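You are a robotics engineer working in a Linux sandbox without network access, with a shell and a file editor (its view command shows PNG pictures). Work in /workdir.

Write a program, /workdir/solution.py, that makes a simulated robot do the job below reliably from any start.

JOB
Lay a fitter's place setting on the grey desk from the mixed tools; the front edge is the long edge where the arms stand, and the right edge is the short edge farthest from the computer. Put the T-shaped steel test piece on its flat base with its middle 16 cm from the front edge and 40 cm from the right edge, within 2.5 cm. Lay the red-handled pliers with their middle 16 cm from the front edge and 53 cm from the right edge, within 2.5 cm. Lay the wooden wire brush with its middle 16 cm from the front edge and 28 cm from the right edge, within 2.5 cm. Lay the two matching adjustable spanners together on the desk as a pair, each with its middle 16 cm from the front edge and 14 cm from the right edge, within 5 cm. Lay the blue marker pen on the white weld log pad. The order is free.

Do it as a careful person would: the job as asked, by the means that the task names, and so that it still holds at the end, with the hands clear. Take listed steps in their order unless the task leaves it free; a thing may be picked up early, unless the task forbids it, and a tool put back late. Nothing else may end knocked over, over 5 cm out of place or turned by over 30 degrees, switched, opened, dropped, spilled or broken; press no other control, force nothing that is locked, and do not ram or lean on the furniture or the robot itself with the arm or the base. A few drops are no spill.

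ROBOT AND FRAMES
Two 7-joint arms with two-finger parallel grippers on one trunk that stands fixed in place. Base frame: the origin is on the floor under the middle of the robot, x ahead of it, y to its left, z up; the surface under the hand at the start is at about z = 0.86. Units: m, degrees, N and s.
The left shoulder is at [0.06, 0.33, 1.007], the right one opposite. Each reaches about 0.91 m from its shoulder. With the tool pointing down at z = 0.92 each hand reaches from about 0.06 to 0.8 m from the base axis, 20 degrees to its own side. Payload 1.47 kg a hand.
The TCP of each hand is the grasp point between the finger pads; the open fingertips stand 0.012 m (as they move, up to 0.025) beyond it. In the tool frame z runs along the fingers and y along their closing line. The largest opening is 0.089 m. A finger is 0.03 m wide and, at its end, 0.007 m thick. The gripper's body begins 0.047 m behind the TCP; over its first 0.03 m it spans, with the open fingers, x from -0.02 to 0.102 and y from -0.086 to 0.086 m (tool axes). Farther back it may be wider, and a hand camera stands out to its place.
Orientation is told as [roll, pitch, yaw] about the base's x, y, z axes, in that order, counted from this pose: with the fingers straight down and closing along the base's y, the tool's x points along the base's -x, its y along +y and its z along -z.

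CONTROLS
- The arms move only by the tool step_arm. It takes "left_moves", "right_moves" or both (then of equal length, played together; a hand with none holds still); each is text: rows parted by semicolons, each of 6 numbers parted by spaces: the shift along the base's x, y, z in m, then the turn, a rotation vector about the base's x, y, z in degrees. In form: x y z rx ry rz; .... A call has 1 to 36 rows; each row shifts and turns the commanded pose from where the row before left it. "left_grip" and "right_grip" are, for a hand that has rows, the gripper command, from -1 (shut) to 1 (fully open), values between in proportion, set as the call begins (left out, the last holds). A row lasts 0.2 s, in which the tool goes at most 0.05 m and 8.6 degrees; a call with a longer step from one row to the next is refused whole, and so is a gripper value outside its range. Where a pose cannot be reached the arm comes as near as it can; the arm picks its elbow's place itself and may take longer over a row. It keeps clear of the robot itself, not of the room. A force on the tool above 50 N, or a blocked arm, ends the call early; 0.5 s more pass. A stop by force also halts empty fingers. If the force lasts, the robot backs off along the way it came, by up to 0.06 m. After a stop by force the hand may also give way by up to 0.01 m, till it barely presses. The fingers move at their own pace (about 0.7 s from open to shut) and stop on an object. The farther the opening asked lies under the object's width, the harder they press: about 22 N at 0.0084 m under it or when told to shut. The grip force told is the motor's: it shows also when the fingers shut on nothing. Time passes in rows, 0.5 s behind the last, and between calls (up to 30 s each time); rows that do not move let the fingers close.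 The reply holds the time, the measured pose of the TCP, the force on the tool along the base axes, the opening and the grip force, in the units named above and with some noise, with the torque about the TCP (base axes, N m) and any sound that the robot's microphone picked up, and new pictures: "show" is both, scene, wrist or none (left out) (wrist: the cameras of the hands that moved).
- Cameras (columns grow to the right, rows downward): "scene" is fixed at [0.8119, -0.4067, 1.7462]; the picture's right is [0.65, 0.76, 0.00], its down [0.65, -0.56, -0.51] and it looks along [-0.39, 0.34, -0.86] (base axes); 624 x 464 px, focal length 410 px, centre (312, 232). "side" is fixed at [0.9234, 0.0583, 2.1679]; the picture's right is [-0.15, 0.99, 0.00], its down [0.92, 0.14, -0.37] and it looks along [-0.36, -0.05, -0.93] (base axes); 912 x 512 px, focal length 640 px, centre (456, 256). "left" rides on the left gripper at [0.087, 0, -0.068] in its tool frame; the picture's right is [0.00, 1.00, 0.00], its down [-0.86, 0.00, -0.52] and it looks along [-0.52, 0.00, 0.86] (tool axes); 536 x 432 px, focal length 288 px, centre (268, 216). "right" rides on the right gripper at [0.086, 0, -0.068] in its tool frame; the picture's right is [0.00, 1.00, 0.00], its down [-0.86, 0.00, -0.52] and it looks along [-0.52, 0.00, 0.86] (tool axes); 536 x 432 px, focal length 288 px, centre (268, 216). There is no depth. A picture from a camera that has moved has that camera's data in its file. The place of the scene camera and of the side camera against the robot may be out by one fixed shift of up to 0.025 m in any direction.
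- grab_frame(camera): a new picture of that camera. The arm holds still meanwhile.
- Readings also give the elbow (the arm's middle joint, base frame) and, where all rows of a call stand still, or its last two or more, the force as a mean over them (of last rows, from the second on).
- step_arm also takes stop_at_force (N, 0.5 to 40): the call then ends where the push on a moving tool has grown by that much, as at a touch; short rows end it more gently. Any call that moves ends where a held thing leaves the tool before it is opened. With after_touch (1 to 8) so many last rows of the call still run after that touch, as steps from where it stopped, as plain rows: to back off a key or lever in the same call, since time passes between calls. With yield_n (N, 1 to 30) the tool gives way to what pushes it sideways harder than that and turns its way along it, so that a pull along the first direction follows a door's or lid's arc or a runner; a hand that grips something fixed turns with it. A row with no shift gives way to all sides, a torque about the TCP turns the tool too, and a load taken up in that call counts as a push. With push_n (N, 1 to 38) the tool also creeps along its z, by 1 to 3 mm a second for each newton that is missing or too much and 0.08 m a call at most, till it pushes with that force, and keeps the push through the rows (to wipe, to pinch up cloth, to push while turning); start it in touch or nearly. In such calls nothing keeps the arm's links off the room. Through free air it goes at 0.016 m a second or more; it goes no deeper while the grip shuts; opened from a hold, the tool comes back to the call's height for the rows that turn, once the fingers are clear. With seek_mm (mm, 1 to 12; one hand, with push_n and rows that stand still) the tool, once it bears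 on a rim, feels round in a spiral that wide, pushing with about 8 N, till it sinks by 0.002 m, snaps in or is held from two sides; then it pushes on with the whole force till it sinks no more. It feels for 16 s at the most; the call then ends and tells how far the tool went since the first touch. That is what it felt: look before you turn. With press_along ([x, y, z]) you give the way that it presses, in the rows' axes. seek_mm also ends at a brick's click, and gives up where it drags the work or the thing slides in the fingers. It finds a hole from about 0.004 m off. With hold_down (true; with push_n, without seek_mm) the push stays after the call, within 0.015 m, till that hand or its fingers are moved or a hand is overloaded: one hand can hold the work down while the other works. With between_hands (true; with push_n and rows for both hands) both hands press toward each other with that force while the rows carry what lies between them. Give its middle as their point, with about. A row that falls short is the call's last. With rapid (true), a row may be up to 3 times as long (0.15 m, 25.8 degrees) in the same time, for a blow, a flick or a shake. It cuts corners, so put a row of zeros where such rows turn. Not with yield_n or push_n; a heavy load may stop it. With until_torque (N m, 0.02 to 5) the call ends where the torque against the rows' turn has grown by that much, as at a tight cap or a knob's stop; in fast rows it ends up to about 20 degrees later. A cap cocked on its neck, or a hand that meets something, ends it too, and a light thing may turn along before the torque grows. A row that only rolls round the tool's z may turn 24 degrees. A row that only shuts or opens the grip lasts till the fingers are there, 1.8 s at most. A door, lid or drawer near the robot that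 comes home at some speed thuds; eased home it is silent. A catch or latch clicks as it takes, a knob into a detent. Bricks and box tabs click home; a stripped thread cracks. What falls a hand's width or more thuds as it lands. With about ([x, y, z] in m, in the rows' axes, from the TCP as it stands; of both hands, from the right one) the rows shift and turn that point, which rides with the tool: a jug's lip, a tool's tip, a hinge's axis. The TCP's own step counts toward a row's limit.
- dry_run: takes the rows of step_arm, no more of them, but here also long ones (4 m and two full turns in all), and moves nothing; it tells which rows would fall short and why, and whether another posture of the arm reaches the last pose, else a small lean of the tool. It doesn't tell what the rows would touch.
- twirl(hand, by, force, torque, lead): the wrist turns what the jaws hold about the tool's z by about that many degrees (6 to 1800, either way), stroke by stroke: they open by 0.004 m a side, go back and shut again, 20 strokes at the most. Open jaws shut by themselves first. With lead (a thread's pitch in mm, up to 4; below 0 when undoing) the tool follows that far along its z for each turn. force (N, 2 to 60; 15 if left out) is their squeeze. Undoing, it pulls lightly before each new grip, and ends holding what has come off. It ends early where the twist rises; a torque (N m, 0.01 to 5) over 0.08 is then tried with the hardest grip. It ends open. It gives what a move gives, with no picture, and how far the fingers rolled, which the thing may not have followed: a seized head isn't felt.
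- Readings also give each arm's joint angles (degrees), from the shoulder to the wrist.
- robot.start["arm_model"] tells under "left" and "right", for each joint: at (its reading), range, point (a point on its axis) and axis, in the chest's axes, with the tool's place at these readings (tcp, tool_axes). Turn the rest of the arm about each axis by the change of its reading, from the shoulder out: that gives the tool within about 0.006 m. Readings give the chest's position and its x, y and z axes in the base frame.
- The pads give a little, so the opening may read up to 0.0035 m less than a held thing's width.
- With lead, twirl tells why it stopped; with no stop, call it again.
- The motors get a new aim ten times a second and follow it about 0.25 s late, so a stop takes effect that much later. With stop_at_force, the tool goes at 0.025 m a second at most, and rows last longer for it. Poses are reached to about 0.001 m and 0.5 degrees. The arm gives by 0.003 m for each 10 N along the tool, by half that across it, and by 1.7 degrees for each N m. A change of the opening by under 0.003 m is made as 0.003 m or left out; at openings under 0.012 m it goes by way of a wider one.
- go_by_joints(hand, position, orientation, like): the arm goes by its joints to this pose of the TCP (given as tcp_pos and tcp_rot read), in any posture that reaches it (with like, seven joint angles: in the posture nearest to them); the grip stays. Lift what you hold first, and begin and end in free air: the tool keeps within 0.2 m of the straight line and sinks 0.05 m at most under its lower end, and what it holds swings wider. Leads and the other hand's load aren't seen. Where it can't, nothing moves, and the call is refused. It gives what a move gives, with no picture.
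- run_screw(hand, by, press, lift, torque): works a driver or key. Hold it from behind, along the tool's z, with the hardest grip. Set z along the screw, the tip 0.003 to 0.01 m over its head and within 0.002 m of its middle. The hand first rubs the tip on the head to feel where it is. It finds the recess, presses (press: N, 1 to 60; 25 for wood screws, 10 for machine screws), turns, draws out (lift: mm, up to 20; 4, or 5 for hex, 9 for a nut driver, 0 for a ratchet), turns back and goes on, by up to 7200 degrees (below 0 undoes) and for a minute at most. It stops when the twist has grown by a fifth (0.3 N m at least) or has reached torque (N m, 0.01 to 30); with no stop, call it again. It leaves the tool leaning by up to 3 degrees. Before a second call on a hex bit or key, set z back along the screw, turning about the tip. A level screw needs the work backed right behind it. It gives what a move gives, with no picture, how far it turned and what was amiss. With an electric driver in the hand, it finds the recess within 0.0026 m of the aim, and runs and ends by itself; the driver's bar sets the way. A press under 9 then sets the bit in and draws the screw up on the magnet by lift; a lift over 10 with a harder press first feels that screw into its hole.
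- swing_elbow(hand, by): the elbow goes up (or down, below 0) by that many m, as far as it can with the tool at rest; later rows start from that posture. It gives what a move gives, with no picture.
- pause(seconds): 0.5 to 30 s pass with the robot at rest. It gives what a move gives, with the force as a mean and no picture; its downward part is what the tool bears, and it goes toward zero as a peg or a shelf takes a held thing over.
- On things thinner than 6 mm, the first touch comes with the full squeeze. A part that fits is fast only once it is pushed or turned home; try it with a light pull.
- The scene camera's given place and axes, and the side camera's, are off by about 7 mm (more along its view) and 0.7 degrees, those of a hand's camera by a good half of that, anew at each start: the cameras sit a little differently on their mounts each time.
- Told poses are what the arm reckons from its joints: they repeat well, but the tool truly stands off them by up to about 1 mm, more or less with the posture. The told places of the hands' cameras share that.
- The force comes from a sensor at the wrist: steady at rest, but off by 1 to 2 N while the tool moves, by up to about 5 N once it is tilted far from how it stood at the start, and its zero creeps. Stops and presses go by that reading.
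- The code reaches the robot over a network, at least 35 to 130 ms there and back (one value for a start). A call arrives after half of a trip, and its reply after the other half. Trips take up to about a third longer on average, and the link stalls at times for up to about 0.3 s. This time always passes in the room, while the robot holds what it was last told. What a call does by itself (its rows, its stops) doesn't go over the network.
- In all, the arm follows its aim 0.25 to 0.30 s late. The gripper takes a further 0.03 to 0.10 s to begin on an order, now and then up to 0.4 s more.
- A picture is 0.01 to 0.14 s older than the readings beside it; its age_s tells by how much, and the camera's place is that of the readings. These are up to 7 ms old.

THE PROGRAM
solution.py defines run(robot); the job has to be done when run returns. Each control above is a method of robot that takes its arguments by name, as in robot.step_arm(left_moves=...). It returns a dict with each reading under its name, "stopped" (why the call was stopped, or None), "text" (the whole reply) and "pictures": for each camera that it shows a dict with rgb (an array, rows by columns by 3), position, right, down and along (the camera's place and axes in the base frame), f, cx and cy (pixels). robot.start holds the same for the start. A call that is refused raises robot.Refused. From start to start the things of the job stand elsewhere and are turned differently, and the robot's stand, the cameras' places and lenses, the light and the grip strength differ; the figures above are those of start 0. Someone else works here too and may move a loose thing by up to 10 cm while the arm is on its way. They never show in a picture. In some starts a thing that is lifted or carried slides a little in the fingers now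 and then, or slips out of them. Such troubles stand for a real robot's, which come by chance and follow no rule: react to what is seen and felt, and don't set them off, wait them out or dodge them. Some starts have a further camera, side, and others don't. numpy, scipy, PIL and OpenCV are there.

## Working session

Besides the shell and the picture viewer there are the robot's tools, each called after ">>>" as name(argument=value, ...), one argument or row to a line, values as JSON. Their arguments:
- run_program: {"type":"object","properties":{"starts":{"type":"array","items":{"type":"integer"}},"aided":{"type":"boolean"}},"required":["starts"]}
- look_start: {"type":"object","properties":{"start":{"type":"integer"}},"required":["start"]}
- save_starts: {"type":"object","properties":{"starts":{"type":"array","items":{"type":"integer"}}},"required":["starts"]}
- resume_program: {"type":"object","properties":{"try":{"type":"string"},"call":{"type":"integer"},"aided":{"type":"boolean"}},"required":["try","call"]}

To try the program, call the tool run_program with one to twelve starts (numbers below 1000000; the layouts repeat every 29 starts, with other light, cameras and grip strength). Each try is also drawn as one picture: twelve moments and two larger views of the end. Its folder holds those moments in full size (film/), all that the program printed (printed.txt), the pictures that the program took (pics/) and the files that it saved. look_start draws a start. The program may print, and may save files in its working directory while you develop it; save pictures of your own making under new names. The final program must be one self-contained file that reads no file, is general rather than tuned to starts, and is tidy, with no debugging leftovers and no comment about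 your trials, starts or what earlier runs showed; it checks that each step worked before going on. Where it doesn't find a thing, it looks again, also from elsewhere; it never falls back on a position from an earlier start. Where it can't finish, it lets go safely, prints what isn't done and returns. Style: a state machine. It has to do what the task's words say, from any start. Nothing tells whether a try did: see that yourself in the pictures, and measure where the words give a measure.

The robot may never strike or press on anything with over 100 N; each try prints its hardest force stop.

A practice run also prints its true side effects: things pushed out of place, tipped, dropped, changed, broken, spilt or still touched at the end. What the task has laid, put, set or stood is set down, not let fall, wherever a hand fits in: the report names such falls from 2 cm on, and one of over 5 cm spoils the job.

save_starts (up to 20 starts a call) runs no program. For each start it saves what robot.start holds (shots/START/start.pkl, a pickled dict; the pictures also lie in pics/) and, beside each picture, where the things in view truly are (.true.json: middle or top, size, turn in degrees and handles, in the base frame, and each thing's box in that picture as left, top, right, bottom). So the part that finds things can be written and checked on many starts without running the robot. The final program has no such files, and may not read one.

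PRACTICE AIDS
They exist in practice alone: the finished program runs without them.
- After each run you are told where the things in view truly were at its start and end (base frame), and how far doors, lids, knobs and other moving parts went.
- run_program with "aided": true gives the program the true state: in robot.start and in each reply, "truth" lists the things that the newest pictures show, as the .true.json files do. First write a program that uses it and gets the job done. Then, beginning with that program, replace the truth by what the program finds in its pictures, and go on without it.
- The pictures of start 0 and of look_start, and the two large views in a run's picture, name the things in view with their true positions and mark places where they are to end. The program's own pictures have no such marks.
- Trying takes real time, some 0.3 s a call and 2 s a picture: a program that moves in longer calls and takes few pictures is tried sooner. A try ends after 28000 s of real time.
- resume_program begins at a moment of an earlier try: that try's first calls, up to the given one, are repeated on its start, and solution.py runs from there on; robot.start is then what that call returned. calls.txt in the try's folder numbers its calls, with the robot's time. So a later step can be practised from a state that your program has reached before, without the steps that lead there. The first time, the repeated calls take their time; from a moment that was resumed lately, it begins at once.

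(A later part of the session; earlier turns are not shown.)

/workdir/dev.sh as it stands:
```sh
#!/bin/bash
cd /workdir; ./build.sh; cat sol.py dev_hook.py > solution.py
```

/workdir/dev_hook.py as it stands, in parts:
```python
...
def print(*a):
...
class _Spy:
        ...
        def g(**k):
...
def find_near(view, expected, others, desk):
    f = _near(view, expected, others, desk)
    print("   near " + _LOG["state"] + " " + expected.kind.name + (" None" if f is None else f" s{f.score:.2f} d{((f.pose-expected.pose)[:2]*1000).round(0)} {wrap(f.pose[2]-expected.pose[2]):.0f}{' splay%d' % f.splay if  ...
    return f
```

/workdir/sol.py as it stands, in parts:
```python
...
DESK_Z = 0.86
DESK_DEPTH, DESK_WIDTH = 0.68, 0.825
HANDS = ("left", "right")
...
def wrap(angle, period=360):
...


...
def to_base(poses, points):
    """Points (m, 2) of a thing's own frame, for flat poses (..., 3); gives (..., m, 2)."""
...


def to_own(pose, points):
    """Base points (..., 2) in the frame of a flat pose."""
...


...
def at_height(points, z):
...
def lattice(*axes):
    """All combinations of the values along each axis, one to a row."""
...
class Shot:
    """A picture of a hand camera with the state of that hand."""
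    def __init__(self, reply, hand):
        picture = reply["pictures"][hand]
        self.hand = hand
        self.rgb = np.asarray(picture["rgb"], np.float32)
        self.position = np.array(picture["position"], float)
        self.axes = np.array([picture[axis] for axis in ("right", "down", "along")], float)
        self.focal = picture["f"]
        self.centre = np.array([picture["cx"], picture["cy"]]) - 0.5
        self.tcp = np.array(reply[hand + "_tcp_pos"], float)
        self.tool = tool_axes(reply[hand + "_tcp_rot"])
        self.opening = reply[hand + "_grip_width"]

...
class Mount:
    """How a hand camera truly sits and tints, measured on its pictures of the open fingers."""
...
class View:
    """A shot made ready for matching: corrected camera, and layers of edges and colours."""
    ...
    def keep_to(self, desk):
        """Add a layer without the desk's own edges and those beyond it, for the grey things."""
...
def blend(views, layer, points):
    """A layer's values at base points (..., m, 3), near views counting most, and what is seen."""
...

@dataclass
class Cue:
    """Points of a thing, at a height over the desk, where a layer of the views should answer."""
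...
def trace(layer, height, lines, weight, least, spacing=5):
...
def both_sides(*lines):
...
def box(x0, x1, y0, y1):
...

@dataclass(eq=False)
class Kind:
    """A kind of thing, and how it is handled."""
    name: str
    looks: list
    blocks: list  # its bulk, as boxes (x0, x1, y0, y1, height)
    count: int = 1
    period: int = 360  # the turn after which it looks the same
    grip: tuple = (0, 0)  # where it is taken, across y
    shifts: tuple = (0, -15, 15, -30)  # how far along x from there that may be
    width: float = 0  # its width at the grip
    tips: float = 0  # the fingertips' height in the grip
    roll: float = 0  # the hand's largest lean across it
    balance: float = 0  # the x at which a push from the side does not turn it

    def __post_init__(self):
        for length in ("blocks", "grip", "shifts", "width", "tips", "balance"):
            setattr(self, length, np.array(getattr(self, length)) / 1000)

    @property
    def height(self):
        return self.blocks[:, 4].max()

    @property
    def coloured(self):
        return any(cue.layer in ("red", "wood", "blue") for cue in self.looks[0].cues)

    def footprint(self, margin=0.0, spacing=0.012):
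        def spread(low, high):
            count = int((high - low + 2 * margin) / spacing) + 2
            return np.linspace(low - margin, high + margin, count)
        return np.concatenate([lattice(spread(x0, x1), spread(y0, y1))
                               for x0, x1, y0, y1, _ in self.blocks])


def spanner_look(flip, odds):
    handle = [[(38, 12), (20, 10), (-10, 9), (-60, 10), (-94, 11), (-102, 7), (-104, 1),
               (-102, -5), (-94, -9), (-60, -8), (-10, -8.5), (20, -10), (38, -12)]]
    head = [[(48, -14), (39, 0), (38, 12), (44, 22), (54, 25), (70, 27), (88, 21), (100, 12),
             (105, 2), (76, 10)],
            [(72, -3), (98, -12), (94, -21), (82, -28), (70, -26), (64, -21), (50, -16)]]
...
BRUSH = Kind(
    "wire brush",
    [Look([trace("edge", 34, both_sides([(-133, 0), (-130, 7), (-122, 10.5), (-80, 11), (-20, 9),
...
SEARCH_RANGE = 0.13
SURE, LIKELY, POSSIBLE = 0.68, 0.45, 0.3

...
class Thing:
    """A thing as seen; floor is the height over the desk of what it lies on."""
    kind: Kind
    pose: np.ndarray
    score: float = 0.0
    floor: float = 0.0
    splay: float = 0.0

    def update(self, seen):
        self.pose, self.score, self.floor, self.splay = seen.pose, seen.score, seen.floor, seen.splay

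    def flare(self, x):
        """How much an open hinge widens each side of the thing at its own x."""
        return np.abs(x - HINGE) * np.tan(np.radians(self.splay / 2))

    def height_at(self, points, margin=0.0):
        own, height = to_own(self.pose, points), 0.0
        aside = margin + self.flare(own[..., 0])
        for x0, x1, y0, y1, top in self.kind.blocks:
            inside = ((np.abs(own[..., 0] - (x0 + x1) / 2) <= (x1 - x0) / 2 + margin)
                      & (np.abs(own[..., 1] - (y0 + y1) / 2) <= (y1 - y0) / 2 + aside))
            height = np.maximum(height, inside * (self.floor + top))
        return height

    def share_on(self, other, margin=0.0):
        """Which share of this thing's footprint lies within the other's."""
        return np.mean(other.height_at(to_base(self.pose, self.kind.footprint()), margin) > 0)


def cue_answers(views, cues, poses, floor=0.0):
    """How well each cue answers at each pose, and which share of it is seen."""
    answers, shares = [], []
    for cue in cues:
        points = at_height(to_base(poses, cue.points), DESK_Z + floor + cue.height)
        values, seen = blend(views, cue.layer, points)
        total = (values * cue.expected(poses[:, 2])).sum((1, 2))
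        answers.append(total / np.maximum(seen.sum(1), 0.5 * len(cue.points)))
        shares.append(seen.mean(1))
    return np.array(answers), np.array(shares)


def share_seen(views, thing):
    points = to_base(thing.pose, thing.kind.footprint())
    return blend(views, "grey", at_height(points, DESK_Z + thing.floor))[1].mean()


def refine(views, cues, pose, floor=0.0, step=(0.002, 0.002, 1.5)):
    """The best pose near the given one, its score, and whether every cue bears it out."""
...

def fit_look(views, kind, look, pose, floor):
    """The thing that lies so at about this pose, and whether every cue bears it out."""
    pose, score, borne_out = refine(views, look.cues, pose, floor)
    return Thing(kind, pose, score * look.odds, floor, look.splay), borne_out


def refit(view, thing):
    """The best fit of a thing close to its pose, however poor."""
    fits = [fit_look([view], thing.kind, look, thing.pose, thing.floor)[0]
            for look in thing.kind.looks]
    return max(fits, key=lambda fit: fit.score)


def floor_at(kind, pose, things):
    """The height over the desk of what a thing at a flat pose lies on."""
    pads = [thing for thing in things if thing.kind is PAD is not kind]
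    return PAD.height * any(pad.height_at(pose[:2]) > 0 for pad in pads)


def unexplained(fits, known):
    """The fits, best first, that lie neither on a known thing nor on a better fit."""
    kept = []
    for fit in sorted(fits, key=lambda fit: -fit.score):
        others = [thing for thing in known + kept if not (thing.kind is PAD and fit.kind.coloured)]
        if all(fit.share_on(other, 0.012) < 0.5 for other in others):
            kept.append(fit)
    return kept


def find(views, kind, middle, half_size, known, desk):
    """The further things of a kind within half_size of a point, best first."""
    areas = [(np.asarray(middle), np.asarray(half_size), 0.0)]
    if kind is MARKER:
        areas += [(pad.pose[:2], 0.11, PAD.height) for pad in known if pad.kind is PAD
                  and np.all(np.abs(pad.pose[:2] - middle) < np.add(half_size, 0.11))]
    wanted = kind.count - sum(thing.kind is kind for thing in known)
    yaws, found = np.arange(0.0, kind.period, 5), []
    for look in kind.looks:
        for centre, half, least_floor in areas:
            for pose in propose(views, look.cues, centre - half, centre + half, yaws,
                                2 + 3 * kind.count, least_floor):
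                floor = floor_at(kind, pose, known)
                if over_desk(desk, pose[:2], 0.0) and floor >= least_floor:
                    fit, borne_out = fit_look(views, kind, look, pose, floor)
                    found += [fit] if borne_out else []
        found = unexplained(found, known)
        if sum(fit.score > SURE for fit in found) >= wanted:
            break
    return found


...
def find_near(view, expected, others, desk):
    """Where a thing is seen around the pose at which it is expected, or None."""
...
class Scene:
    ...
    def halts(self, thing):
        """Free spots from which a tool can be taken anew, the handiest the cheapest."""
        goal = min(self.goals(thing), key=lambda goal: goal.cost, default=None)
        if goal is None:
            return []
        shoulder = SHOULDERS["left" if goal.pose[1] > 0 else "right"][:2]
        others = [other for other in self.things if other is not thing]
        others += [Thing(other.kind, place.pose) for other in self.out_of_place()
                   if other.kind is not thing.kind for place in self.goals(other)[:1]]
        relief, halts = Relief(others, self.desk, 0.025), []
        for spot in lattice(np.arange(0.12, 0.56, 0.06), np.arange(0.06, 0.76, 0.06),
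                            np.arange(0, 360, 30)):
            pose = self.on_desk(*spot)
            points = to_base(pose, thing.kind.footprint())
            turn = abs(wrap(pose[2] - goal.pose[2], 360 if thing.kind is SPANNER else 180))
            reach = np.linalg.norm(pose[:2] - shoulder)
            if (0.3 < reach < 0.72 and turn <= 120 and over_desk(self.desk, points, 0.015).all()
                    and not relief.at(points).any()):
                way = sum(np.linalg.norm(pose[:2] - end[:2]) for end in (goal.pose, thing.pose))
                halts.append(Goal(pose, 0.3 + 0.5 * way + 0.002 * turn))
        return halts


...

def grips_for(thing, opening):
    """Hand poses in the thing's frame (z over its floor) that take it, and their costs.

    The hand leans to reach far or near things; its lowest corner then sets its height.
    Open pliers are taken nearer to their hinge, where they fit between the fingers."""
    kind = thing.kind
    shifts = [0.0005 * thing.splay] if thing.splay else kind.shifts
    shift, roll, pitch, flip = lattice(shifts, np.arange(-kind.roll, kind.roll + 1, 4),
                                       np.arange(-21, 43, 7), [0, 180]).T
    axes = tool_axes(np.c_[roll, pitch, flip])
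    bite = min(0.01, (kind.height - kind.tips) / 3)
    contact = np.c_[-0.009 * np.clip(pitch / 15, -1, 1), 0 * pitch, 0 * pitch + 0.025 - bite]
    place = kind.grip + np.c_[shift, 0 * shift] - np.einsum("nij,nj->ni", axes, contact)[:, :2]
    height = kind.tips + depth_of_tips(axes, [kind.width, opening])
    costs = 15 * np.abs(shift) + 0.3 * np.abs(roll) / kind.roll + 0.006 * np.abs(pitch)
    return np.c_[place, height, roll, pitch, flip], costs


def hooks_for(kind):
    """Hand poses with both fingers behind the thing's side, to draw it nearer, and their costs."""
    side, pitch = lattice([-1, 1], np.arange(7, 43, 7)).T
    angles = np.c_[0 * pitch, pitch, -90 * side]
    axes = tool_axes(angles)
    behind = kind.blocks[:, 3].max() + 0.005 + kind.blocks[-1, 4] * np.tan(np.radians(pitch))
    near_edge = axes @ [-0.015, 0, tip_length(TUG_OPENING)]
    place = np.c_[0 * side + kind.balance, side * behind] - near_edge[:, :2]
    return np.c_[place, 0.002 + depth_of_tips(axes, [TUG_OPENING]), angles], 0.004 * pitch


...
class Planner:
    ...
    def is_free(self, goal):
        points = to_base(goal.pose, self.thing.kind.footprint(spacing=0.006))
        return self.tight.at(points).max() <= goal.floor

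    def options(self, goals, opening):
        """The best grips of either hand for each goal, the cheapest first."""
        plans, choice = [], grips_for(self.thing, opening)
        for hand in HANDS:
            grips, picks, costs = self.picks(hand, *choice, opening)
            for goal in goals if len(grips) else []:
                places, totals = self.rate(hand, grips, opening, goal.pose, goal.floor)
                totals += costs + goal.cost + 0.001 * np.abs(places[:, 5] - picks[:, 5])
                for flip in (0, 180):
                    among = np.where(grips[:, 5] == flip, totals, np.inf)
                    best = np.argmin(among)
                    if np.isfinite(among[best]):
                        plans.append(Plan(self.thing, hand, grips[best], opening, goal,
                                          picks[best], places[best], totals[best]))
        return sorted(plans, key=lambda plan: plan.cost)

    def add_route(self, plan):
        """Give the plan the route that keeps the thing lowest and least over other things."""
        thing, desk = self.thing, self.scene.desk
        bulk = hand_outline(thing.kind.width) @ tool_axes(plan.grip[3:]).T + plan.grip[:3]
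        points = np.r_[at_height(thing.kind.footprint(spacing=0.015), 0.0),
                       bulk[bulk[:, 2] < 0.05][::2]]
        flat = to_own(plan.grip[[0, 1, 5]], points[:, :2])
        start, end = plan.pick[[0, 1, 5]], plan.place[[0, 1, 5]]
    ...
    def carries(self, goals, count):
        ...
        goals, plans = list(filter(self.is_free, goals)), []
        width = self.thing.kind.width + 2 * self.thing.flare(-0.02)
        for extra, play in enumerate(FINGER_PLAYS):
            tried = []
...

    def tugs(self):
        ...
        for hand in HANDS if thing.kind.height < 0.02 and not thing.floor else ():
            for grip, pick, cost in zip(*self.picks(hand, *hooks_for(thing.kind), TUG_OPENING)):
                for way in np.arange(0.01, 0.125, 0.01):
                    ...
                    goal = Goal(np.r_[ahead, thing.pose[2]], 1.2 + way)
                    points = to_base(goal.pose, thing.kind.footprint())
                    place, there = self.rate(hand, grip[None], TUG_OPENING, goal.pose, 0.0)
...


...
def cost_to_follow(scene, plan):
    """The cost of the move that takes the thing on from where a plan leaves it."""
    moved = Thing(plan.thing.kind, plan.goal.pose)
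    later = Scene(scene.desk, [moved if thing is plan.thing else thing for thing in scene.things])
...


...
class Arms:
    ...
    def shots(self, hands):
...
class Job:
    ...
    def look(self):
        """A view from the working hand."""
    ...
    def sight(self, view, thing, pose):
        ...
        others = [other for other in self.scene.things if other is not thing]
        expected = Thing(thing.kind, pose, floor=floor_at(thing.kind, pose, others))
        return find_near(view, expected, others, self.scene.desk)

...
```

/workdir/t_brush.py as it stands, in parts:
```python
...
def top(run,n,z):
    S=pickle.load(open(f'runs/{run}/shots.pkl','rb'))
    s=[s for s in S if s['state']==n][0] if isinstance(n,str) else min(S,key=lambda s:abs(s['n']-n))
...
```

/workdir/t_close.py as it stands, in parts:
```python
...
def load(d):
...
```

View /workdir/v/a.png

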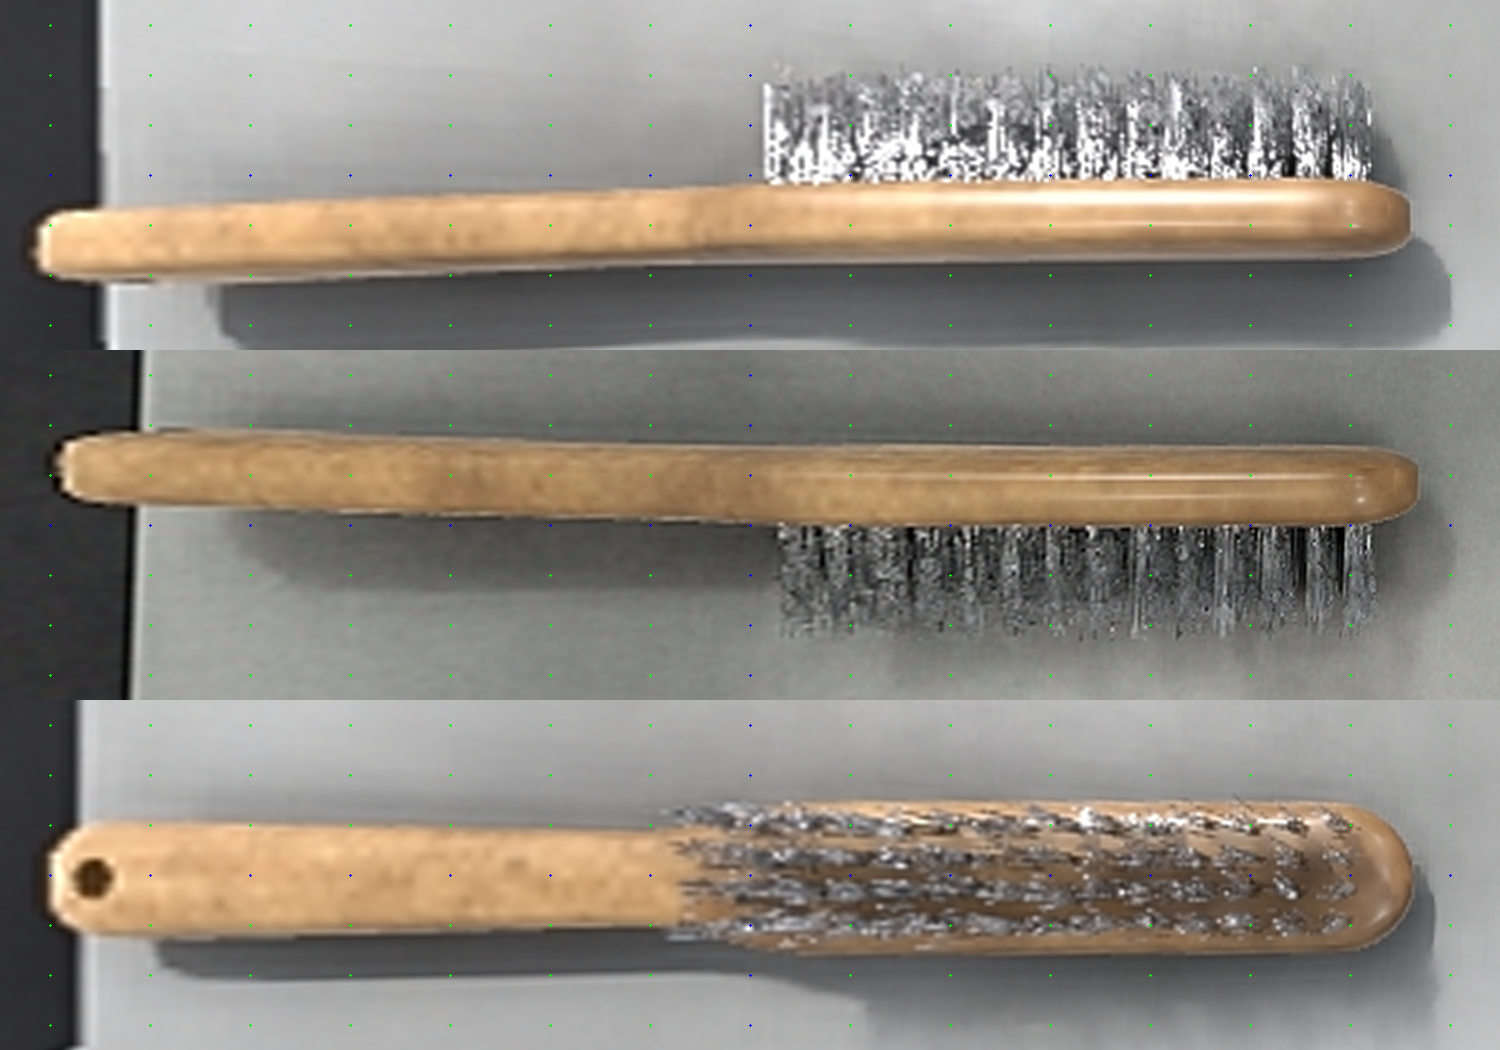

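```bash
cd /workdir; python3 - <<'EOF'
import re
p='src/c_kinds.py'; s=open(p).read()
i=s.index('@dataclass\nclass Look:')
s=s[:i]+'''@dataclass(eq=False)
class Shape:
    """One way in which a thing can lie: how it then looks, and how it is taken."""
    cues: list
    blocks: list  # its bulk, as boxes (x0, x1, y0, y1, height)
    odds: float = 1.0  # weighs its score against the thing's other shapes
    grip: tuple = (0, 0)  # where it is taken, across y
    shifts: tuple = (0,)  # how far along x from there that may be
    width: float = 0  # between the shut fingers
    give: float = 0  # how much wider it is before they shut
    tips: float = 0  # the fingertips' height in the grip
    roll: float = 0  # the hand's largest lean across it
    balance: float = 0  # the x at which a push from the side does not turn it

    def __post_init__(self):
        for length in ("blocks", "grip", "shifts", "width", "give", "tips", "balance"):
            setattr(self, length, np.array(getattr(self, length)) / 1000)

    @property
    def height(self):
        return self.blocks[:, 4].max()

    @property
    def coloured(self):
        return any(cue.layer in ("red", "wood", "blue") for cue in self.cues)

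    def footprint(self, spacing=0.012):
        def spread(low, high):
            return np.linspace(low, high, int((high - low) / spacing) + 2)
        return np.concatenate([lattice(spread(x0, x1), spread(y0, y1))
                               for x0, x1, y0, y1, _ in self.blocks])


@dataclass(eq=False)
class Kind:
    """A kind of thing; period is the turn after which it looks the same."""
    name: str
    shapes: list
    count: int = 1
    period: int = 360


def spanner(flip, odds):
    handle = [[(38, 12), (20, 10), (-10, 9), (-60, 10), (-94, 11), (-102, 7), (-104, 1),
               (-102, -5), (-94, -9), (-60, -8), (-10, -8.5), (20, -10), (38, -12)]]
    head = [[(48, -14), (39, 0), (38, 12), (44, 22), (54, 25), (70, 27), (88, 21), (100, 12),
             (105, 2), (76, 10)],
            [(72, -3), (98, -12), (94, -21), (82, -28), (70, -26), (64, -21), (50, -16)]]
    jaws = [[(50, 8), (95, 8)], [(50, -4), (95, -4)], [(60, -15), (90, -15)]]
    cues = [trace("inner edge", 8, map(flip, handle), 0.55, 0.22),
            trace("inner edge", 12, map(flip, head), 0.45, 0.15, 4),
            trace("busy", 14, map(flip, jaws), 0.15, 0.3, 7),
            trace("grey", 10, [[(-90, 0), (90, 0)]], 0.1, 0.6, 9)]
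    return Shape(cues, [(-104, 40, -11, 11, 11), (40, 104, -28, 28, 16)], odds,
                 grip=(3, 0), shifts=(0, -15), width=22, tips=1.5, roll=4, balance=25)


def pliers(splay):
    """Open pliers are taken nearer to their hinge, where they fit between the fingers."""
    def swung(line, way):
        return to_base([*hinge, way * splay / 2], line - hinge)

    hinge, flare = np.array([46, 0]), np.tan(np.radians(splay / 2))
    handle = [(14, 6), (0, 9), (-20, 12), (-50, 15), (-83, 14), (-86, 20), (-83, 26), (-50, 27),
              (-20, 26), (0, 24), (16, 20), (14, 6)]
    neck, jaw = [(17, 16), (34, 10)], [(45, 12), (68, 12), (86, 6), (86, 0)]
    sleeve = [(-80, 20), (-50, 21), (-20, 19), (11, 14)]
    cues = [trace("edge", 8, both_sides(swung(handle, -1), swung(neck, -1), swung(jaw, 1)),
                  0.7, 0.3),
            trace("red", 10, both_sides(swung(sleeve, -1)), 0.3, 0.6, 7)]
    halves = [(-87, -35, 28 + 133 * flare), (-35, 18, 28 + 81 * flare), (18, 87, 15 + 41 * flare)]
    return Shape(cues, [(x0, x1, -half, half, 16) for x0, x1, half in halves],
                 grip=(8 + splay / 2, 0), shifts=(0,) if splay else (0, -15, -30),
                 width=49, give=130 * flare, tips=2, roll=4)


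def brush(cues, half_width, height, **handling):
    return Shape(cues, [(-133, 133, -half_width, half_width, height)], grip=(35, 0),
                 shifts=(0, -15, 15, -30), **handling)


def brush_on_bristles():
    wood = [[(-115, 0), (125, 0)], *both_sides([(15, 9), (115, 9)])]
    cues = [trace("edge", 34, BRUSH_OUTLINE, 0.7, 0.3), trace("wood", 38, wood, 0.3, 0.5, 7)]
    return brush(cues, 15, 40, width=30, tips=14, roll=16)


def brush_on_back():
    cues = [trace("edge", 11, BRUSH_OUTLINE, 0.7, 0.3),
            trace("wood", 14, both_sides([(-115, 4), (-30, 4)]), 0.2, 0.5, 7),
            trace("busy", 26, both_sides([(15, 6), (115, 6)]), 0.25, 0.2, 7)]
    return brush(cues, 15, 40, width=30, tips=3, roll=8)


def brush_on_side(flip):
    outline = [(-133, 12), (-128, 19), (-90, 19), (0, 16), (122, 15), (132, 11), (132, 5),
               (122, 0), (0, 1), (-128, 5), (-133, 12)]
    bristles = [flip([(15, -8), (115, -8)]), flip([(15, -14), (115, -14)])]
    cues = [trace("edge", 21, [flip(outline)], 0.7, 0.3),
            trace("wood", 25, [flip([(-120, 12), (120, 8)])], 0.2, 0.5, 7),
            trace("busy", 24, bristles, 0.15, 0.2, 7), trace("grey", 24, bristles, 0.1, 0.5, 9)]
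    return brush(cues, 21, 31, width=37, tips=6, roll=8)


def marker():
    barrel = box(-67, 67, -9, 9)
    cues = [trace("edge", 9, [barrel, [(-59, -9), (-59, 9)], [(20, -9), (20, 9)]], 0.6, 0.3),
            trace("blue", 14, both_sides([(24, 2), (63, 2)]), 0.3, 0.5, 7),
            trace("grey", 14, both_sides([(-54, 3), (15, 3)]), 0.1, 0.5, 7),
            trace("inner edge", 9, [barrel], 0.1, 0.35, 7)]
    return Shape(cues, [(-68, 68, -10, 10, 19)],
                 shifts=(0, -20, 20, -45, 45), width=18, tips=3, roll=12)


def steel_tee():
    cues = [trace("inner edge", 5, both_sides([(-60, 35), (60, 35)]), 0.3, 0.15),
            trace("inner edge", 5, [[(-60, -35), (-60, 35)], [(60, -35), (60, 35)]], 0.3, 0.2, 4),
            trace("inner edge", 45, [box(-60, 60, 2, 8)], 0.4, 0.15),
            trace("yellow", 6, [[(-48, -20), (-30, -20)], [(-46, -27), (-28, -27)]], 0.15, 0),
            trace("grey", 6, [[(-50, 20), (50, 20)], [(-20, -20), (50, -20)]], 0.1, 0.6, 9)]
    return Shape(cues, [(-60, 60, -35, 35, 7), (-60, 60, 1, 9, 45)],
                 grip=(0, 5), shifts=(0, -15, 15, -30), width=6, tips=16, roll=12)


def writing_pad():
    cues = [trace("edge", 12, [box(-105, 105, -75, 75)], 1.0, 0.6, 8),
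            trace("white", 12, [box(-97, 97, -67, 67)], 0.2, 0, 12)]
    return Shape(cues, [(-105, 105, -75, 75, 12)])


def plain_spanner():
    ends = both_sides([(-87, 0), (-84, 7), (-77, 10), (-70, 8)],
                      [(60, 8), (66, 13), (75, 15), (85, 11)], [(85, 7), (71, 6), (69, 0)])
    cues = [trace("inner edge", 5, both_sides([(-66, 6), (30, 6), (60, 8)]), 0.5, 0.25),
            trace("inner edge", 5, ends, 0.5, 0.2, 3),
            trace("grey", 5, [[(-60, 0), (60, 0)]], 0.1, 0.6, 9)]
    return Shape(cues, [(-87, 60, -9, 9, 9), (60, 87, -15, 15, 9)])


def hex_key():
    outline = [[(-47, -18), (43, -18), (47, -14), (47, 18)],
               [(-47, -13), (40, -13), (42, -11), (42, 18)]]
    cues = [trace("inner edge", 3, outline, 1.0, 0.45, 4),
            trace("dark", 3, [[(-44, -15.5), (45, -15.5), (45, 14)]], 0.2, 0.4)]
    return Shape(cues, [(-47, 47, -18, -13, 5), (42, 47, -18, 18, 5)])


BRUSH_OUTLINE = both_sides([(-133, 0), (-130, 7), (-122, 10.5), (-80, 11), (-20, 9), (-5, 11),
                            (10, 15), (115, 15), (127, 10), (133, 0)])
SPANNER = Kind("adjustable spanner", [spanner(list, 1.0), spanner(mirrored, 0.9)], count=2)
PLIERS = Kind("pliers", [pliers(splay) for splay in range(0, 37, 6)])
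BRUSH = Kind("wire brush", [brush_on_bristles(), brush_on_back(), brush_on_side(list),
                            brush_on_side(mirrored)])
MARKER = Kind("marker pen", [marker()])
TEST_PIECE = Kind("steel test piece", [steel_tee()])
PAD = Kind("weld log pad", [writing_pad()], period=180)
PAD_HEIGHT = PAD.shapes[0].height

TOOLS = (PLIERS, BRUSH, MARKER, SPANNER, TEST_PIECE)
NEEDED = (PAD, *TOOLS)
KINDS = (*NEEDED, Kind("plain spanner", [plain_spanner()]), Kind("hex key", [hex_key()]))

# The desk's own frame begins at its front right corner: x from the front, y from the right edge.
DESK_OUTLINE = [trace("edge", 0, [box(1, 1000 * DESK_DEPTH - 1, 2, 1000 * DESK_WIDTH - 1)],
                      1, 0.3, 9)]
'''
open(p,'w').write(s)

p='src/d_find.py'; s=open(p).read()
i=s.index('    kind: Kind\n'); j=s.index('def cue_answers')
s=s[:i]+'''    kind: Kind
    shape: Shape
    pose: np.ndarray
    floor: float = 0.0
    score: float = 0.0

    def update(self, seen):
        self.shape, self.pose, self.floor, self.score = seen.shape, seen.pose, seen.floor, seen.score

    def moved_to(self, pose, floor=0.0):
        return Thing(self.kind, self.shape, pose, floor)

    def covers(self, pose, spacing=0.012):
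        """Base points all over the thing, were it at a flat pose."""
        return to_base(pose, self.shape.footprint(spacing))

    def height_at(self, points, margin=0.0):
        own, height = to_own(self.pose, points), 0.0
        for x0, x1, y0, y1, top in self.shape.blocks:
            inside = ((np.abs(own[..., 0] - (x0 + x1) / 2) <= (x1 - x0) / 2 + margin)
                      & (np.abs(own[..., 1] - (y0 + y1) / 2) <= (y1 - y0) / 2 + margin))
            height = np.maximum(height, inside * (self.floor + top))
        return height

    def share_on(self, other, margin=0.0):
        """Which share of this thing's footprint lies within the other's."""
        return np.mean(other.height_at(self.covers(self.pose), margin) > 0)


'''+s[j:]
s=s.replace('''    points = to_base(thing.pose, thing.kind.footprint())
    return blend(views, "grey", at_height(points, DESK_Z + thing.floor))[1].mean()''','''    return blend(views, "grey", at_height(thing.covers(thing.pose), DESK_Z + thing.floor))[1].mean()''')
s=s.replace('fit_look(views, kind, look,','fit_shape(views, kind, shape,').replace('look.cues','shape.cues')
s=s.replace('Thing(kind, pose, score * look.odds, floor, look.splay)','Thing(kind, shape, pose, floor, score * shape.odds)')
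s=s.replace('fit_look([view], thing.kind, look,','fit_shape([view], thing.kind, shape,').replace('for look in thing.kind.looks','for shape in thing.kind.shapes').replace('for look in kind.looks','for shape in kind.shapes')
s=s.replace('PAD.height','PAD_HEIGHT').replace('fit.kind.coloured','fit.shape.coloured').replace('SURE, LIKELY, POSSIBLE = 0.68','SURE, LIKELY, POSSIBLE = 0.8')
open(p,'w').write(s)

p='src/e_places.py'; s=open(p).read()
s=s.replace('PAD.height','PAD_HEIGHT').replace('Thing(other.kind, place.pose)','other.moved_to(place.pose)').replace('to_base(pose, thing.kind.footprint())','thing.covers(pose)')
open(p,'w').write(s)

p='src/f_plan.py'; s=open(p).read()
s=s.replace('''def grips_for(thing, opening):''','def grips_for(shape, opening):').replace('''sets its height.
    Open pliers are taken nearer to their hinge, where they fit between the fingers."""
    kind = thing.kind
    shifts = [0.0005 * thing.splay] if thing.splay else kind.shifts
    shift, roll, pitch, flip = lattice(shifts,''','''sets its height."""
    shift, roll, pitch, flip = lattice(shape.shifts,''')
s=re.sub(r'(?<![.\w])kind\.(roll|height|tips|grip|width|blocks|balance)',r'shape.\1',s)
s=s.replace('def hooks_for(kind)','def hooks_for(shape)').replace('grips_for(self.thing, opening)','grips_for(self.thing.shape, opening)').replace('hooks_for(thing.kind)','hooks_for(thing.shape)')
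s=s.replace('to_base(goal.pose, self.thing.kind.footprint(spacing=0.006))','self.thing.covers(goal.pose, 0.006)').replace('to_base(goal.pose, thing.kind.footprint())','thing.covers(goal.pose)')
s=s.replace('self.thing.kind.width + 2 * self.thing.flare(-0.02)','self.thing.shape.width + self.thing.shape.give')
s=re.sub(r'thing\.kind\.(height|tips|width|footprint)',r'thing.shape.\1',s)
s=s.replace('Thing(plan.thing.kind, plan.goal.pose)','plan.thing.moved_to(plan.goal.pose)')
open(p,'w').write(s)

p='src/h_machine.py'; s=open(p).read()
s=s.replace('Thing(thing.kind, pose, floor=floor_at(thing.kind, pose, others))','thing.moved_to(pose, floor_at(thing.kind, pose, others))').replace('thing.kind.width','thing.shape.width')
open(p,'w').write(s)
p='dev_hook.py'; s=open(p).read()
s=s.replace("' splay%d' % f.splay if f.splay else ''","' SHAPE%d' % f.kind.shapes.index(f.shape) if f.shape is not f.kind.shapes[0] else ''")
open(p,'w').write(s)
EOF
./dev.sh; grep -n "kind\.\(height\|tips\|width\|footprint\|blocks\|looks\)" sol.py; cat > t_shapes.py <<'EOF'
import pickle, numpy as np, time, sys
from sol import *
np.set_printoptions(precision=3,suppress=True)
for run in sys.argv[1:]:
    S=pickle.load(open(f'runs/{run}/shots.pkl','rb'))
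    m={h:Mount([Shot(s,h) for s in S[:3]]) for h in HANDS}
    desk=[s for s in S if s['thing']][0]['thing'][3]
    def V(s,h):
        v=View(Shot(s,h),m[h]); v.keep_to(desk); return v
    def rep(tag,f,t):
        pose=np.r_[t['centre'][:2],t['yaw']]
        print(run,tag,'tilt',t['tilt'],f and (BRUSH.shapes.index(f.shape),round(f.score,2),((f.pose-pose)[:2]*1000).round(0),round(wrap(f.pose[2]-pose[2]))))
    grp=[]
    for s in S:
        t=[t for t in s['truth'] if t['name']=='wire brush']
        if len(s['pictures'])==2:
            grp.append(s)
            if len(grp)==3:
                t=[t for g in grp for t in g['truth'] if t['name']=='wire brush'][0]
                f=find([V(g,h) for g in grp for h in HANDS],BRUSH,desk[:2]+[.34,.41],np.array([.34,.41]),[],desk); rep('survey',f and f[0],t); grp=[]
        elif t and s['thing'] and s['thing'][0]=='wire brush':
            t=t[0]; h=list(s['pictures'])[0]
            rep(f"{s['state']}{s['n']}",find_near(V(s,h),Thing(BRUSH,BRUSH.shapes[0],np.r_[np.array(t['centre'][:2])+(0.02 if s['state']!='REACH' else 0),t['yaw']]),[],desk),t)
EOF
python3 t_shapes.py 014_start9 014_start22 > /tmp/a.txt & python3 t_shapes.py 012_start9 012_start13 012_start20; wait; cat /tmp/a.txt
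```

```text
012_start9 survey tilt 0 (0, np.float64(0.92), array([1., 0.]), 1)
012_start9 APPROACH9 tilt 0 (0, np.float64(0.88), array([-6., -0.]), 0)
012_start9 REACH12 tilt 0 (0, np.float64(0.93), array([2., 0.]), 0)
012_start9 CHECK18 tilt 178 (1, np.float64(0.91), array([ 0., -2.]), 0)
012_start9 APPROACH20 tilt 178 (1, np.float64(0.93), array([-2., -1.]), 0)
012_start9 REACH23 tilt 178 (1, np.float64(0.82), array([ 2., -1.]), 0)
012_start9 CHECK30 tilt 178 (1, np.float64(0.91), array([-7.,  0.]), 0)
012_start9 APPROACH44 tilt 178 (1, np.float64(0.92), array([-8., -1.]), 0)
012_start9 REACH47 tilt 178 (3, np.float64(0.72), array([-2., -2.]), -1)
012_start9 CHECK51 tilt 178 (1, np.float64(0.9), array([-1., -0.]), 0)
012_start9 APPROACH53 tilt 178 (1, np.float64(0.91), array([-8., -1.]), 0)
012_start9 CHECK62 tilt 178 (1, np.float64(0.91), array([-6., -1.]), 0)
012_start9 survey tilt 178 (1, np.float64(0.89), array([-8., -2.]), 0)
012_start9 APPROACH142 tilt 178 (1, np.float64(0.76), array([3., 0.]), 1)
012_start9 APPROACH144 tilt 178 (1, np.float64(0.82), array([-6.,  0.]), 0)
012_start9 APPROACH146 tilt 178 (1, np.float64(0.78), array([-5.,  0.]), 0)
012_start9 survey tilt 178 (1, np.float64(0.88), array([-8., -2.]), 1)
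012_start13 survey tilt 0 (0, np.float64(0.89), array([-4., -1.]), 1)
012_start13 APPROACH75 tilt 0 (0, np.float64(0.92), array([-5.,  0.]), 0)
012_start13 REACH78 tilt 0 (0, np.float64(0.94), array([3., 1.]), 0)
012_start13 CHECK85 tilt 0 (0, np.float64(0.88), array([-6., -0.]), -1)
012_start13 survey tilt 0 (0, np.float64(0.91), array([-5., -0.]), -1)
012_start20 survey tilt 0 (0, np.float64(0.93), array([1., 2.]), 0)
012_start20 APPROACH72 tilt 0 (0, np.float64(0.95), array([2., 0.]), 0)
012_start20 REACH75 tilt 0 (0, np.float64(0.88), array([3., 0.]), 0)
012_start20 CHECK82 tilt 0 (0, np.float64(0.97), array([2., 0.]), 0)
012_start20 survey tilt 0 (0, np.float64(0.77), array([4., 0.]), 1)
014_start9 survey tilt 0 (0, np.float64(0.92), array([-2.,  1.]), 0)
014_start9 APPROACH9 tilt 0 (0, np.float64(0.87), array([-7., -0.]), 0)
014_start9 REACH12 tilt 0 (0, np.float64(0.9), array([2., 1.]), 0)
014_start9 CHECK19 tilt 0 (0, np.float64(0.87), array([-9., -1.]), 0)
014_start9 T028 tilt 83 (2, np.float64(0.91), array([  1., -20.]), 2)
014_start9 T030 tilt 83 (3, np.float64(0.93), array([-8., -3.]), -1)
014_start9 T032 tilt 83 (2, np.float64(0.84), array([-11., -24.]), 1)
014_start9 T035 tilt 83 (2, np.float64(0.81), array([39.,  1.]), -178)
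014_start9 survey tilt 83 (3, np.float64(0.96), array([-7., -3.]), 0)
014_start9 T151 tilt 83 (2, np.float64(0.88), array([  1., -20.]), 2)
014_start9 T153 tilt 83 (3, np.float64(0.99), array([-2., -2.]), 0)
014_start9 T155 tilt 83 (3, np.float64(0.86), array([-9., -2.]), 0)
014_start9 T158 tilt 83 (2, np.float64(0.98), array([  5., -16.]), 1)
014_start9 survey tilt 83 (3, np.float64(0.96), array([-2., -4.]), 0)
014_start22 survey tilt 0 (0, np.float64(0.92), array([-3., -1.]), 0)
014_start22 APPROACH9 tilt 0 (0, np.float64(0.9), array([-5., -1.]), 0)
014_start22 REACH12 tilt 0 (0, np.float64(0.83), array([ 3., -0.]), 0)
014_start22 CHECK19 tilt 0 (0, np.float64(0.89), array([-5., -0.]), 0)
014_start22 T028 tilt 83 (2, np.float64(0.97), array([14.,  0.]), 0)
014_start22 T030 tilt 83 (2, np.float64(0.97), array([ 0., -2.]), 0)
014_start22 T032 tilt 83 (2, np.float64(0.93), array([-7., -2.]), 0)
014_start22 T035 tilt 83 (2, np.float64(1.03), array([-2.,  0.]), 0)
014_start22 survey tilt 83 (2, np.float64(0.89), array([ 0., -2.]), 1)
014_start22 T151 tilt 83 (2, np.float64(0.97), array([-8., -0.]), 1)
014_start22 T153 tilt 83 (2, np.float64(0.99), array([-1., -2.]), 1)
014_start22 T155 tilt 83 (2, np.float64(0.88), array([-0., -2.]), 2)
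014_start22 T158 tilt 83 (2, np.float64(0.98), array([-4., -1.]), 1)
014_start22 survey tilt 83 (2, np.float64(0.88), array([-1., -2.]), 1)
```

```bash
cd /workdir; cat > t_bfit.py <<'EOF'
import pickle, numpy as np, glob, sys
from sol import *
np.set_printoptions(precision=1,suppress=True)
D={0:[],1:[],2:[],3:[]}
for run in sorted(glob.glob('runs/01[124]_start*')):
    S=pickle.load(open(f'{run}/shots.pkl','rb'))
    m={h:Mount([Shot(s,h) for s in S[:3]]) for h in HANDS}
    desk=[s for s in S if s['thing']][0]['thing'][3]
    for s in S:
        t=[t for t in s['truth'] if t['name']=='wire brush']
        if len(s['pictures'])==1 and t and s['thing'] and s['thing'][0]=='wire brush':
            t=t[0]; h=list(s['pictures'])[0]; v=View(Shot(s,h),m[h]); v.keep_to(desk)
            pose=np.r_[t['centre'][:2],t['yaw']]
            k=0 if t['tilt']<20 else 1 if t['tilt']>150 else 2 if to_own(pose,t['handles'][0][:2])[1]>0 else 3
            D[k].append((v,pose,s['state'],run))
pickle.dump(D,open('/tmp/brush.pkl','wb')); print({k:len(v) for k,v in D.items()})
EOF
python3 t_bfit.py; cat > t_bfit2.py <<'EOF'
import pickle, numpy as np
from sol import *
np.set_printoptions(precision=1,suppress=True,linewidth=200)
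D=pickle.load(open('/tmp/brush.pkl','rb'))
def ev(tag,cues,data):
    E=[];Sc=[]
    for v,pose,st,_ in data:
        if st=='REACH': continue
        p,sc,_=refine([v],cues,pose); p,sc,_=refine([v],cues,p); E.append(np.r_[to_own(pose,p[:2])*1000,wrap(p[2]-pose[2])]); Sc.append(sc)
    E=np.array(E); print(tag,'mean',E.mean(0),'sd',E.std(0),'max',np.abs(E).max(0),'sc %.2f'%np.mean(Sc))
tail=[(-133,0),(-130,7),(-122,10.5)]; tip=[(115,15),(127,10),(133,0)]
def outl(z1,z2,we):
    return [trace('edge',z1,both_sides(tail+[(-80,11),(-20,9),(-5,11)]),.35-we,0),trace('edge',z2,both_sides([(-5,11),(10,15)]+tip),.35-we,0),
      trace('edge',z1,both_sides(tail[:2]),we,0,2),trace('edge',z2,both_sides(tip[1:]),we,0,2)]
ev('now',BRUSH.shapes[0].cues,D[0])
for z1,z2 in ((34,34),(36,32),(38,33),(36,30),(38,36),(34,30)):
    for we in (0,.07): ev((z1,z2,we),outl(z1,z2,we)+BRUSH.shapes[0].cues[1:],D[0])
ev('back',BRUSH.shapes[1].cues,D[1])
for z1,z2 in ((10,10),(13,10),(13,13),(15,12)):
    for we in (0,.07): ev((z1,z2,we),outl(z1,z2,we)+BRUSH.shapes[1].cues[1:],D[1])
for k in (2,3):
    for v,pose,st,_ in D[k]:
        print(k,[ (cue_answers([v],BRUSH.shapes[j].cues,refine([v],BRUSH.shapes[j].cues,np.r_[to_base(pose,[0,0 if j==k else .018*(1 if k==2 else -1)])[0],pose[2]])[0][None])[0][:,0]*10) for j in (k,5-k)])
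EOF
python3 t_bfit2.py
```

```text
{0: 65, 1: 12, 2: 8, 3: 8}
now mean [ 2.3 -0.2  0. ] sd [1.2 0.5 0.2] max [4.2 1.3 0.6] sc 0.92
(34, 34, 0) mean [ 2.3 -0.2  0. ] sd [1.2 0.5 0.2] max [4.2 1.3 0.6] sc 0.92
(34, 34, 0.07) mean [ 0.3 -0.3  0. ] sd [3.5 0.5 0.3] max [9.  1.5 0.6] sc 0.83
(36, 32, 0) mean [-1.6 -0.3  0. ] sd [3.5 0.5 0.3] max [9.7 1.5 0.6] sc 0.92
(36, 32, 0.07) mean [-3.1 -0.3 -0. ] sd [3.7 0.5 0.3] max [10.   1.5  0.6] sc 0.85
(38, 33, 0) mean [-0.6 -0.3 -0. ] sd [2.7 0.5 0.3] max [6.7 1.5 0.6] sc 0.93
(38, 33, 0.07) mean [-1.6 -0.3 -0. ] sd [3.  0.5 0.3] max [7.  1.5 0.6] sc 0.87
(36, 30, 0) mean [-2.4 -0.3 -0. ] sd [3.7 0.5 0.3] max [10.   1.5  0.6] sc 0.92
(36, 30, 0.07) mean [-3.4 -0.3 -0.1] sd [3.8 0.5 0.3] max [10.3  1.5  0.8] sc 0.85
(38, 36, 0) mean [ 0.6 -0.2  0. ] sd [1.6 0.5 0.2] max [5.2 1.3 0.6] sc 0.92
(38, 36, 0.07) mean [-1.3 -0.2 -0. ] sd [2.7 0.5 0.2] max [6.7 1.5 0.6] sc 0.86
(34, 30, 0) mean [ 1.  -0.2  0. ] sd [2.9 0.5 0.3] max [6.8 1.3 0.6] sc 0.91
(34, 30, 0.07) mean [-0.5 -0.3  0. ] sd [4.3 0.6 0.3] max [10.3  1.5  0.6] sc 0.84
back mean [-2.5 -0.4  0.1] sd [3.4 0.9 0.3] max [7.5 2.1 0.6] sc 0.87
(10, 10, 0) mean [-4.1 -0.4  0.1] sd [3.9 0.7 0.3] max [10.   2.   0.6] sc 0.88
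(10, 10, 0.07) mean [-4.  -0.5  0.1] sd [4.4 1.1 0.5] max [8.7 2.3 1.1] sc 0.83
(13, 10, 0) mean [-2.9 -1.  -0.1] sd [2.7 1.  0.3] max [7.2 2.5 0.6] sc 0.88
(13, 10, 0.07) mean [-3.  -1.1 -0.3] sd [3.  1.2 0.6] max [6.7 2.5 1.3] sc 0.84
(13, 13, 0) mean [-1.2 -0.7  0.1] sd [3.4 0.8 0.2] max [6.  2.1 0.6] sc 0.89
(13, 13, 0.07) mean [-3.6 -0.7  0. ] sd [3.  0.8 0.2] max [6.8 2.1 0.6] sc 0.84
(15, 12, 0) mean [-0.6 -0.7  0.1] sd [3.3 0.8 0.3] max [6.5 2.1 0.6] sc 0.89
(15, 12, 0.07) mean [-1.3 -0.6  0.2] sd [2.9 0.9 0.2] max [7.  2.1 0.6] sc 0.85
2 [array([ 8.7, 10. ,  6.4, 10. ]), array([ 8. , 10. ,  0.8, 10. ])]
2 [array([ 7.9, 10. ,  8.1, 10. ]), array([ 7.3, 10. ,  0.3, 10. ])]
2 [array([ 7.6, 10. ,  6.9, 10. ]), array([ 6. , 10. ,  0.1, 10. ])]
2 [array([ 9.3, 10. ,  5.2, 10. ]), array([ 9.3, 10. ,  0.5, 10. ])]
2 [array([ 8.1, 10. ,  7.2, 10. ]), array([ 7. , 10. ,  0.3, 10. ])]
2 [array([ 8.1, 10. ,  8.6, 10. ]), array([ 7.2, 10. ,  0.1, 10. ])]
2 [array([ 6.6, 10. ,  8. , 10. ]), array([ 6., 10.,  0., 10.])]
2 [array([ 8.5, 10. ,  5.7, 10. ]), array([ 8.5, 10. ,  0.4, 10. ])]
3 [array([ 8.5, 10. ,  8.2, 10. ]), array([ 8.3, 10. ,  2.2, 10. ])]
3 [array([ 7.3, 10. ,  7.6, 10. ]), array([ 6.7, 10. ,  0.6, 10. ])]
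3 [array([ 6.3, 10. ,  7.3,  9.3]), array([ 7.4, 10. ,  2.9, 10. ])]
3 [array([ 9. , 10. ,  6.9, 10. ]), array([ 9. , 10. ,  1.2, 10. ])]
3 [array([ 8.3, 10. ,  8.1, 10. ]), array([ 7.7, 10. ,  2.6, 10. ])]
3 [array([ 8.2, 10. ,  7.4, 10. ]), array([ 8.1, 10. ,  0.2, 10. ])]
3 [array([ 6.6, 10. ,  5.7, 10. ]), array([ 5.9, 10. ,  0.4, 10. ])]
3 [array([ 9. , 10. ,  7.2, 10. ]), array([ 8.8, 10. ,  4. , 10. ])]
```

```bash
cd /workdir; python3 - <<'EOF'
s=open('t_bfit2.py').read()
s=s[:s.index("ev('now'")].replace("p,sc,_=refine([v],cues,pose); p,sc,_=refine([v],cues,p); E.append(np.r_[to_own(pose,p[:2])*1000,wrap(p[2]-pose[2])]); Sc.append(sc)",
"""for dx in (-.008,.008):
            p,sc,_=refine([v],cues,np.r_[to_base(pose,[dx,0])[0],pose[2]]); E.append(np.r_[to_own(pose,p[:2])*1000,wrap(p[2]-pose[2])]); Sc.append(sc)""")
s+='''
for z in (34,36,38,40,42):
    ev(z,[trace('edge',z,BRUSH_OUTLINE,.7,0)]+BRUSH.shapes[0].cues[1:],D[0])
for z1,z2 in ((38,36),(40,36),(41,34),(42,38)):
    for we in (0,.04): ev((z1,z2,we),outl(z1,z2,we)+BRUSH.shapes[0].cues[1:],D[0])
for z in (11,13,15,17,19):
    ev(('back',z),[trace('edge',z,BRUSH_OUTLINE,.7,0)]+BRUSH.shapes[1].cues[1:],D[1])
import dataclasses
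for z in (19,21,23,25,27):
  for k in (2,3): ev(('side',z,k),[dataclasses.replace(BRUSH.shapes[k].cues[0],height=z/1000)]+BRUSH.shapes[k].cues[1:],D[k])
'''
exec(s)
EOF
```

```text
34 mean [-1.1 -0.2 -0. ] sd [3.9 0.5 0.2] max [6.8 1.5 0.6] sc 0.91
36 mean [-0.7 -0.2  0. ] sd [3.4 0.5 0.3] max [8.8 1.5 0.6] sc 0.91
38 mean [-0.1 -0.2  0. ] sd [2.5 0.5 0.2] max [6.2 1.3 0.6] sc 0.91
40 mean [ 0.7 -0.2  0. ] sd [1.8 0.5 0.2] max [4.5 1.3 0.6] sc 0.91
42 mean [ 1.1 -0.2  0. ] sd [2.  0.5 0.3] max [6.2 1.3 0.6] sc 0.89
(38, 36, 0) mean [-0.4 -0.2 -0. ] sd [2.6 0.5 0.2] max [6.3 1.3 0.6] sc 0.92
(38, 36, 0.04) mean [-1.  -0.2 -0. ] sd [3.3 0.5 0.2] max [10.   1.3  0.6] sc 0.88
(40, 36, 0) mean [ 0.4 -0.2  0. ] sd [1.8 0.5 0.2] max [6.  1.3 0.6] sc 0.93
(40, 36, 0.04) mean [-0.1 -0.2 -0. ] sd [2.3 0.5 0.2] max [6.  1.3 0.6] sc 0.89
(41, 34, 0) mean [ 0.6 -0.2 -0. ] sd [1.8 0.5 0.3] max [6.2 1.3 0.6] sc 0.93
(41, 34, 0.04) mean [ 0.2 -0.2 -0. ] sd [2.2 0.5 0.2] max [6.2 1.3 0.6] sc 0.90
(42, 38, 0) mean [ 0.9 -0.2  0. ] sd [1.7 0.5 0.2] max [6.  1.3 0.6] sc 0.92
(42, 38, 0.04) mean [ 0.6 -0.2 -0. ] sd [1.9 0.5 0.2] max [6.5 1.3 0.6] sc 0.89
('back', 11) mean [-1.8 -0.4  0.1] sd [4.9 0.9 0.3] max [8.  2.1 0.6] sc 0.86
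('back', 13) mean [-0.8 -0.6  0.1] sd [3.8 0.8 0.2] max [7.7 2.1 0.6] sc 0.87
('back', 15) mean [ 0.2 -0.7  0.1] sd [3.1 0.8 0.2] max [7.8 2.2 0.6] sc 0.88
('back', 17) mean [ 0.1 -0.7  0.1] sd [3.9 0.8 0.2] max [8.5 2.2 0.6] sc 0.88
('back', 19) mean [ 0.4 -0.7  0.1] sd [4.2 0.9 0.2] max [8.8 2.2 0.6] sc 0.88
('side', 19, 2) mean [-2.2 -0.6  0.7] sd [6.8 0.6 0.4] max [11.7  1.5  1.5] sc 0.97
('side', 19, 3) mean [-3.3 -1.1 -0.3] sd [6.9 1.6 0.6] max [12.2  4.6  1.9] sc 0.96
('side', 21, 2) mean [-0.7 -0.9  0.7] sd [5.2 0.8 0.4] max [9.3 2.  1.5] sc 0.96
('side', 21, 3) mean [-3.  -1.4 -0.3] sd [6.8 1.8 0.6] max [12.5  5.4  1.9] sc 0.95
('side', 23, 2) mean [ 0.1 -1.   0.7] sd [5.1 1.1 0.4] max [8.8 3.  1.5] sc 0.95
('side', 23, 3) mean [-2.  -1.4 -0.3] sd [6.3 1.7 0.6] max [12.2  3.5  1.7] sc 0.95
('side', 25, 2) mean [-1.2 -1.3  0.7] sd [6.1 1.4 0.4] max [11.8  3.8  1.5] sc 0.93
('side', 25, 3) mean [-2.2 -1.5 -0.2] sd [4.7 1.8 0.5] max [10.4  3.8  1.3] sc 0.95
('side', 27, 2) mean [-2.  -1.5  0.6] sd [6.8 1.7 0.4] max [12.8  4.5  1.3] sc 0.92
('side', 27, 3) mean [-0.3 -1.6 -0.2] sd [5.9 2.  0.4] max [10.2  4.3  0.9] sc 0.94
```

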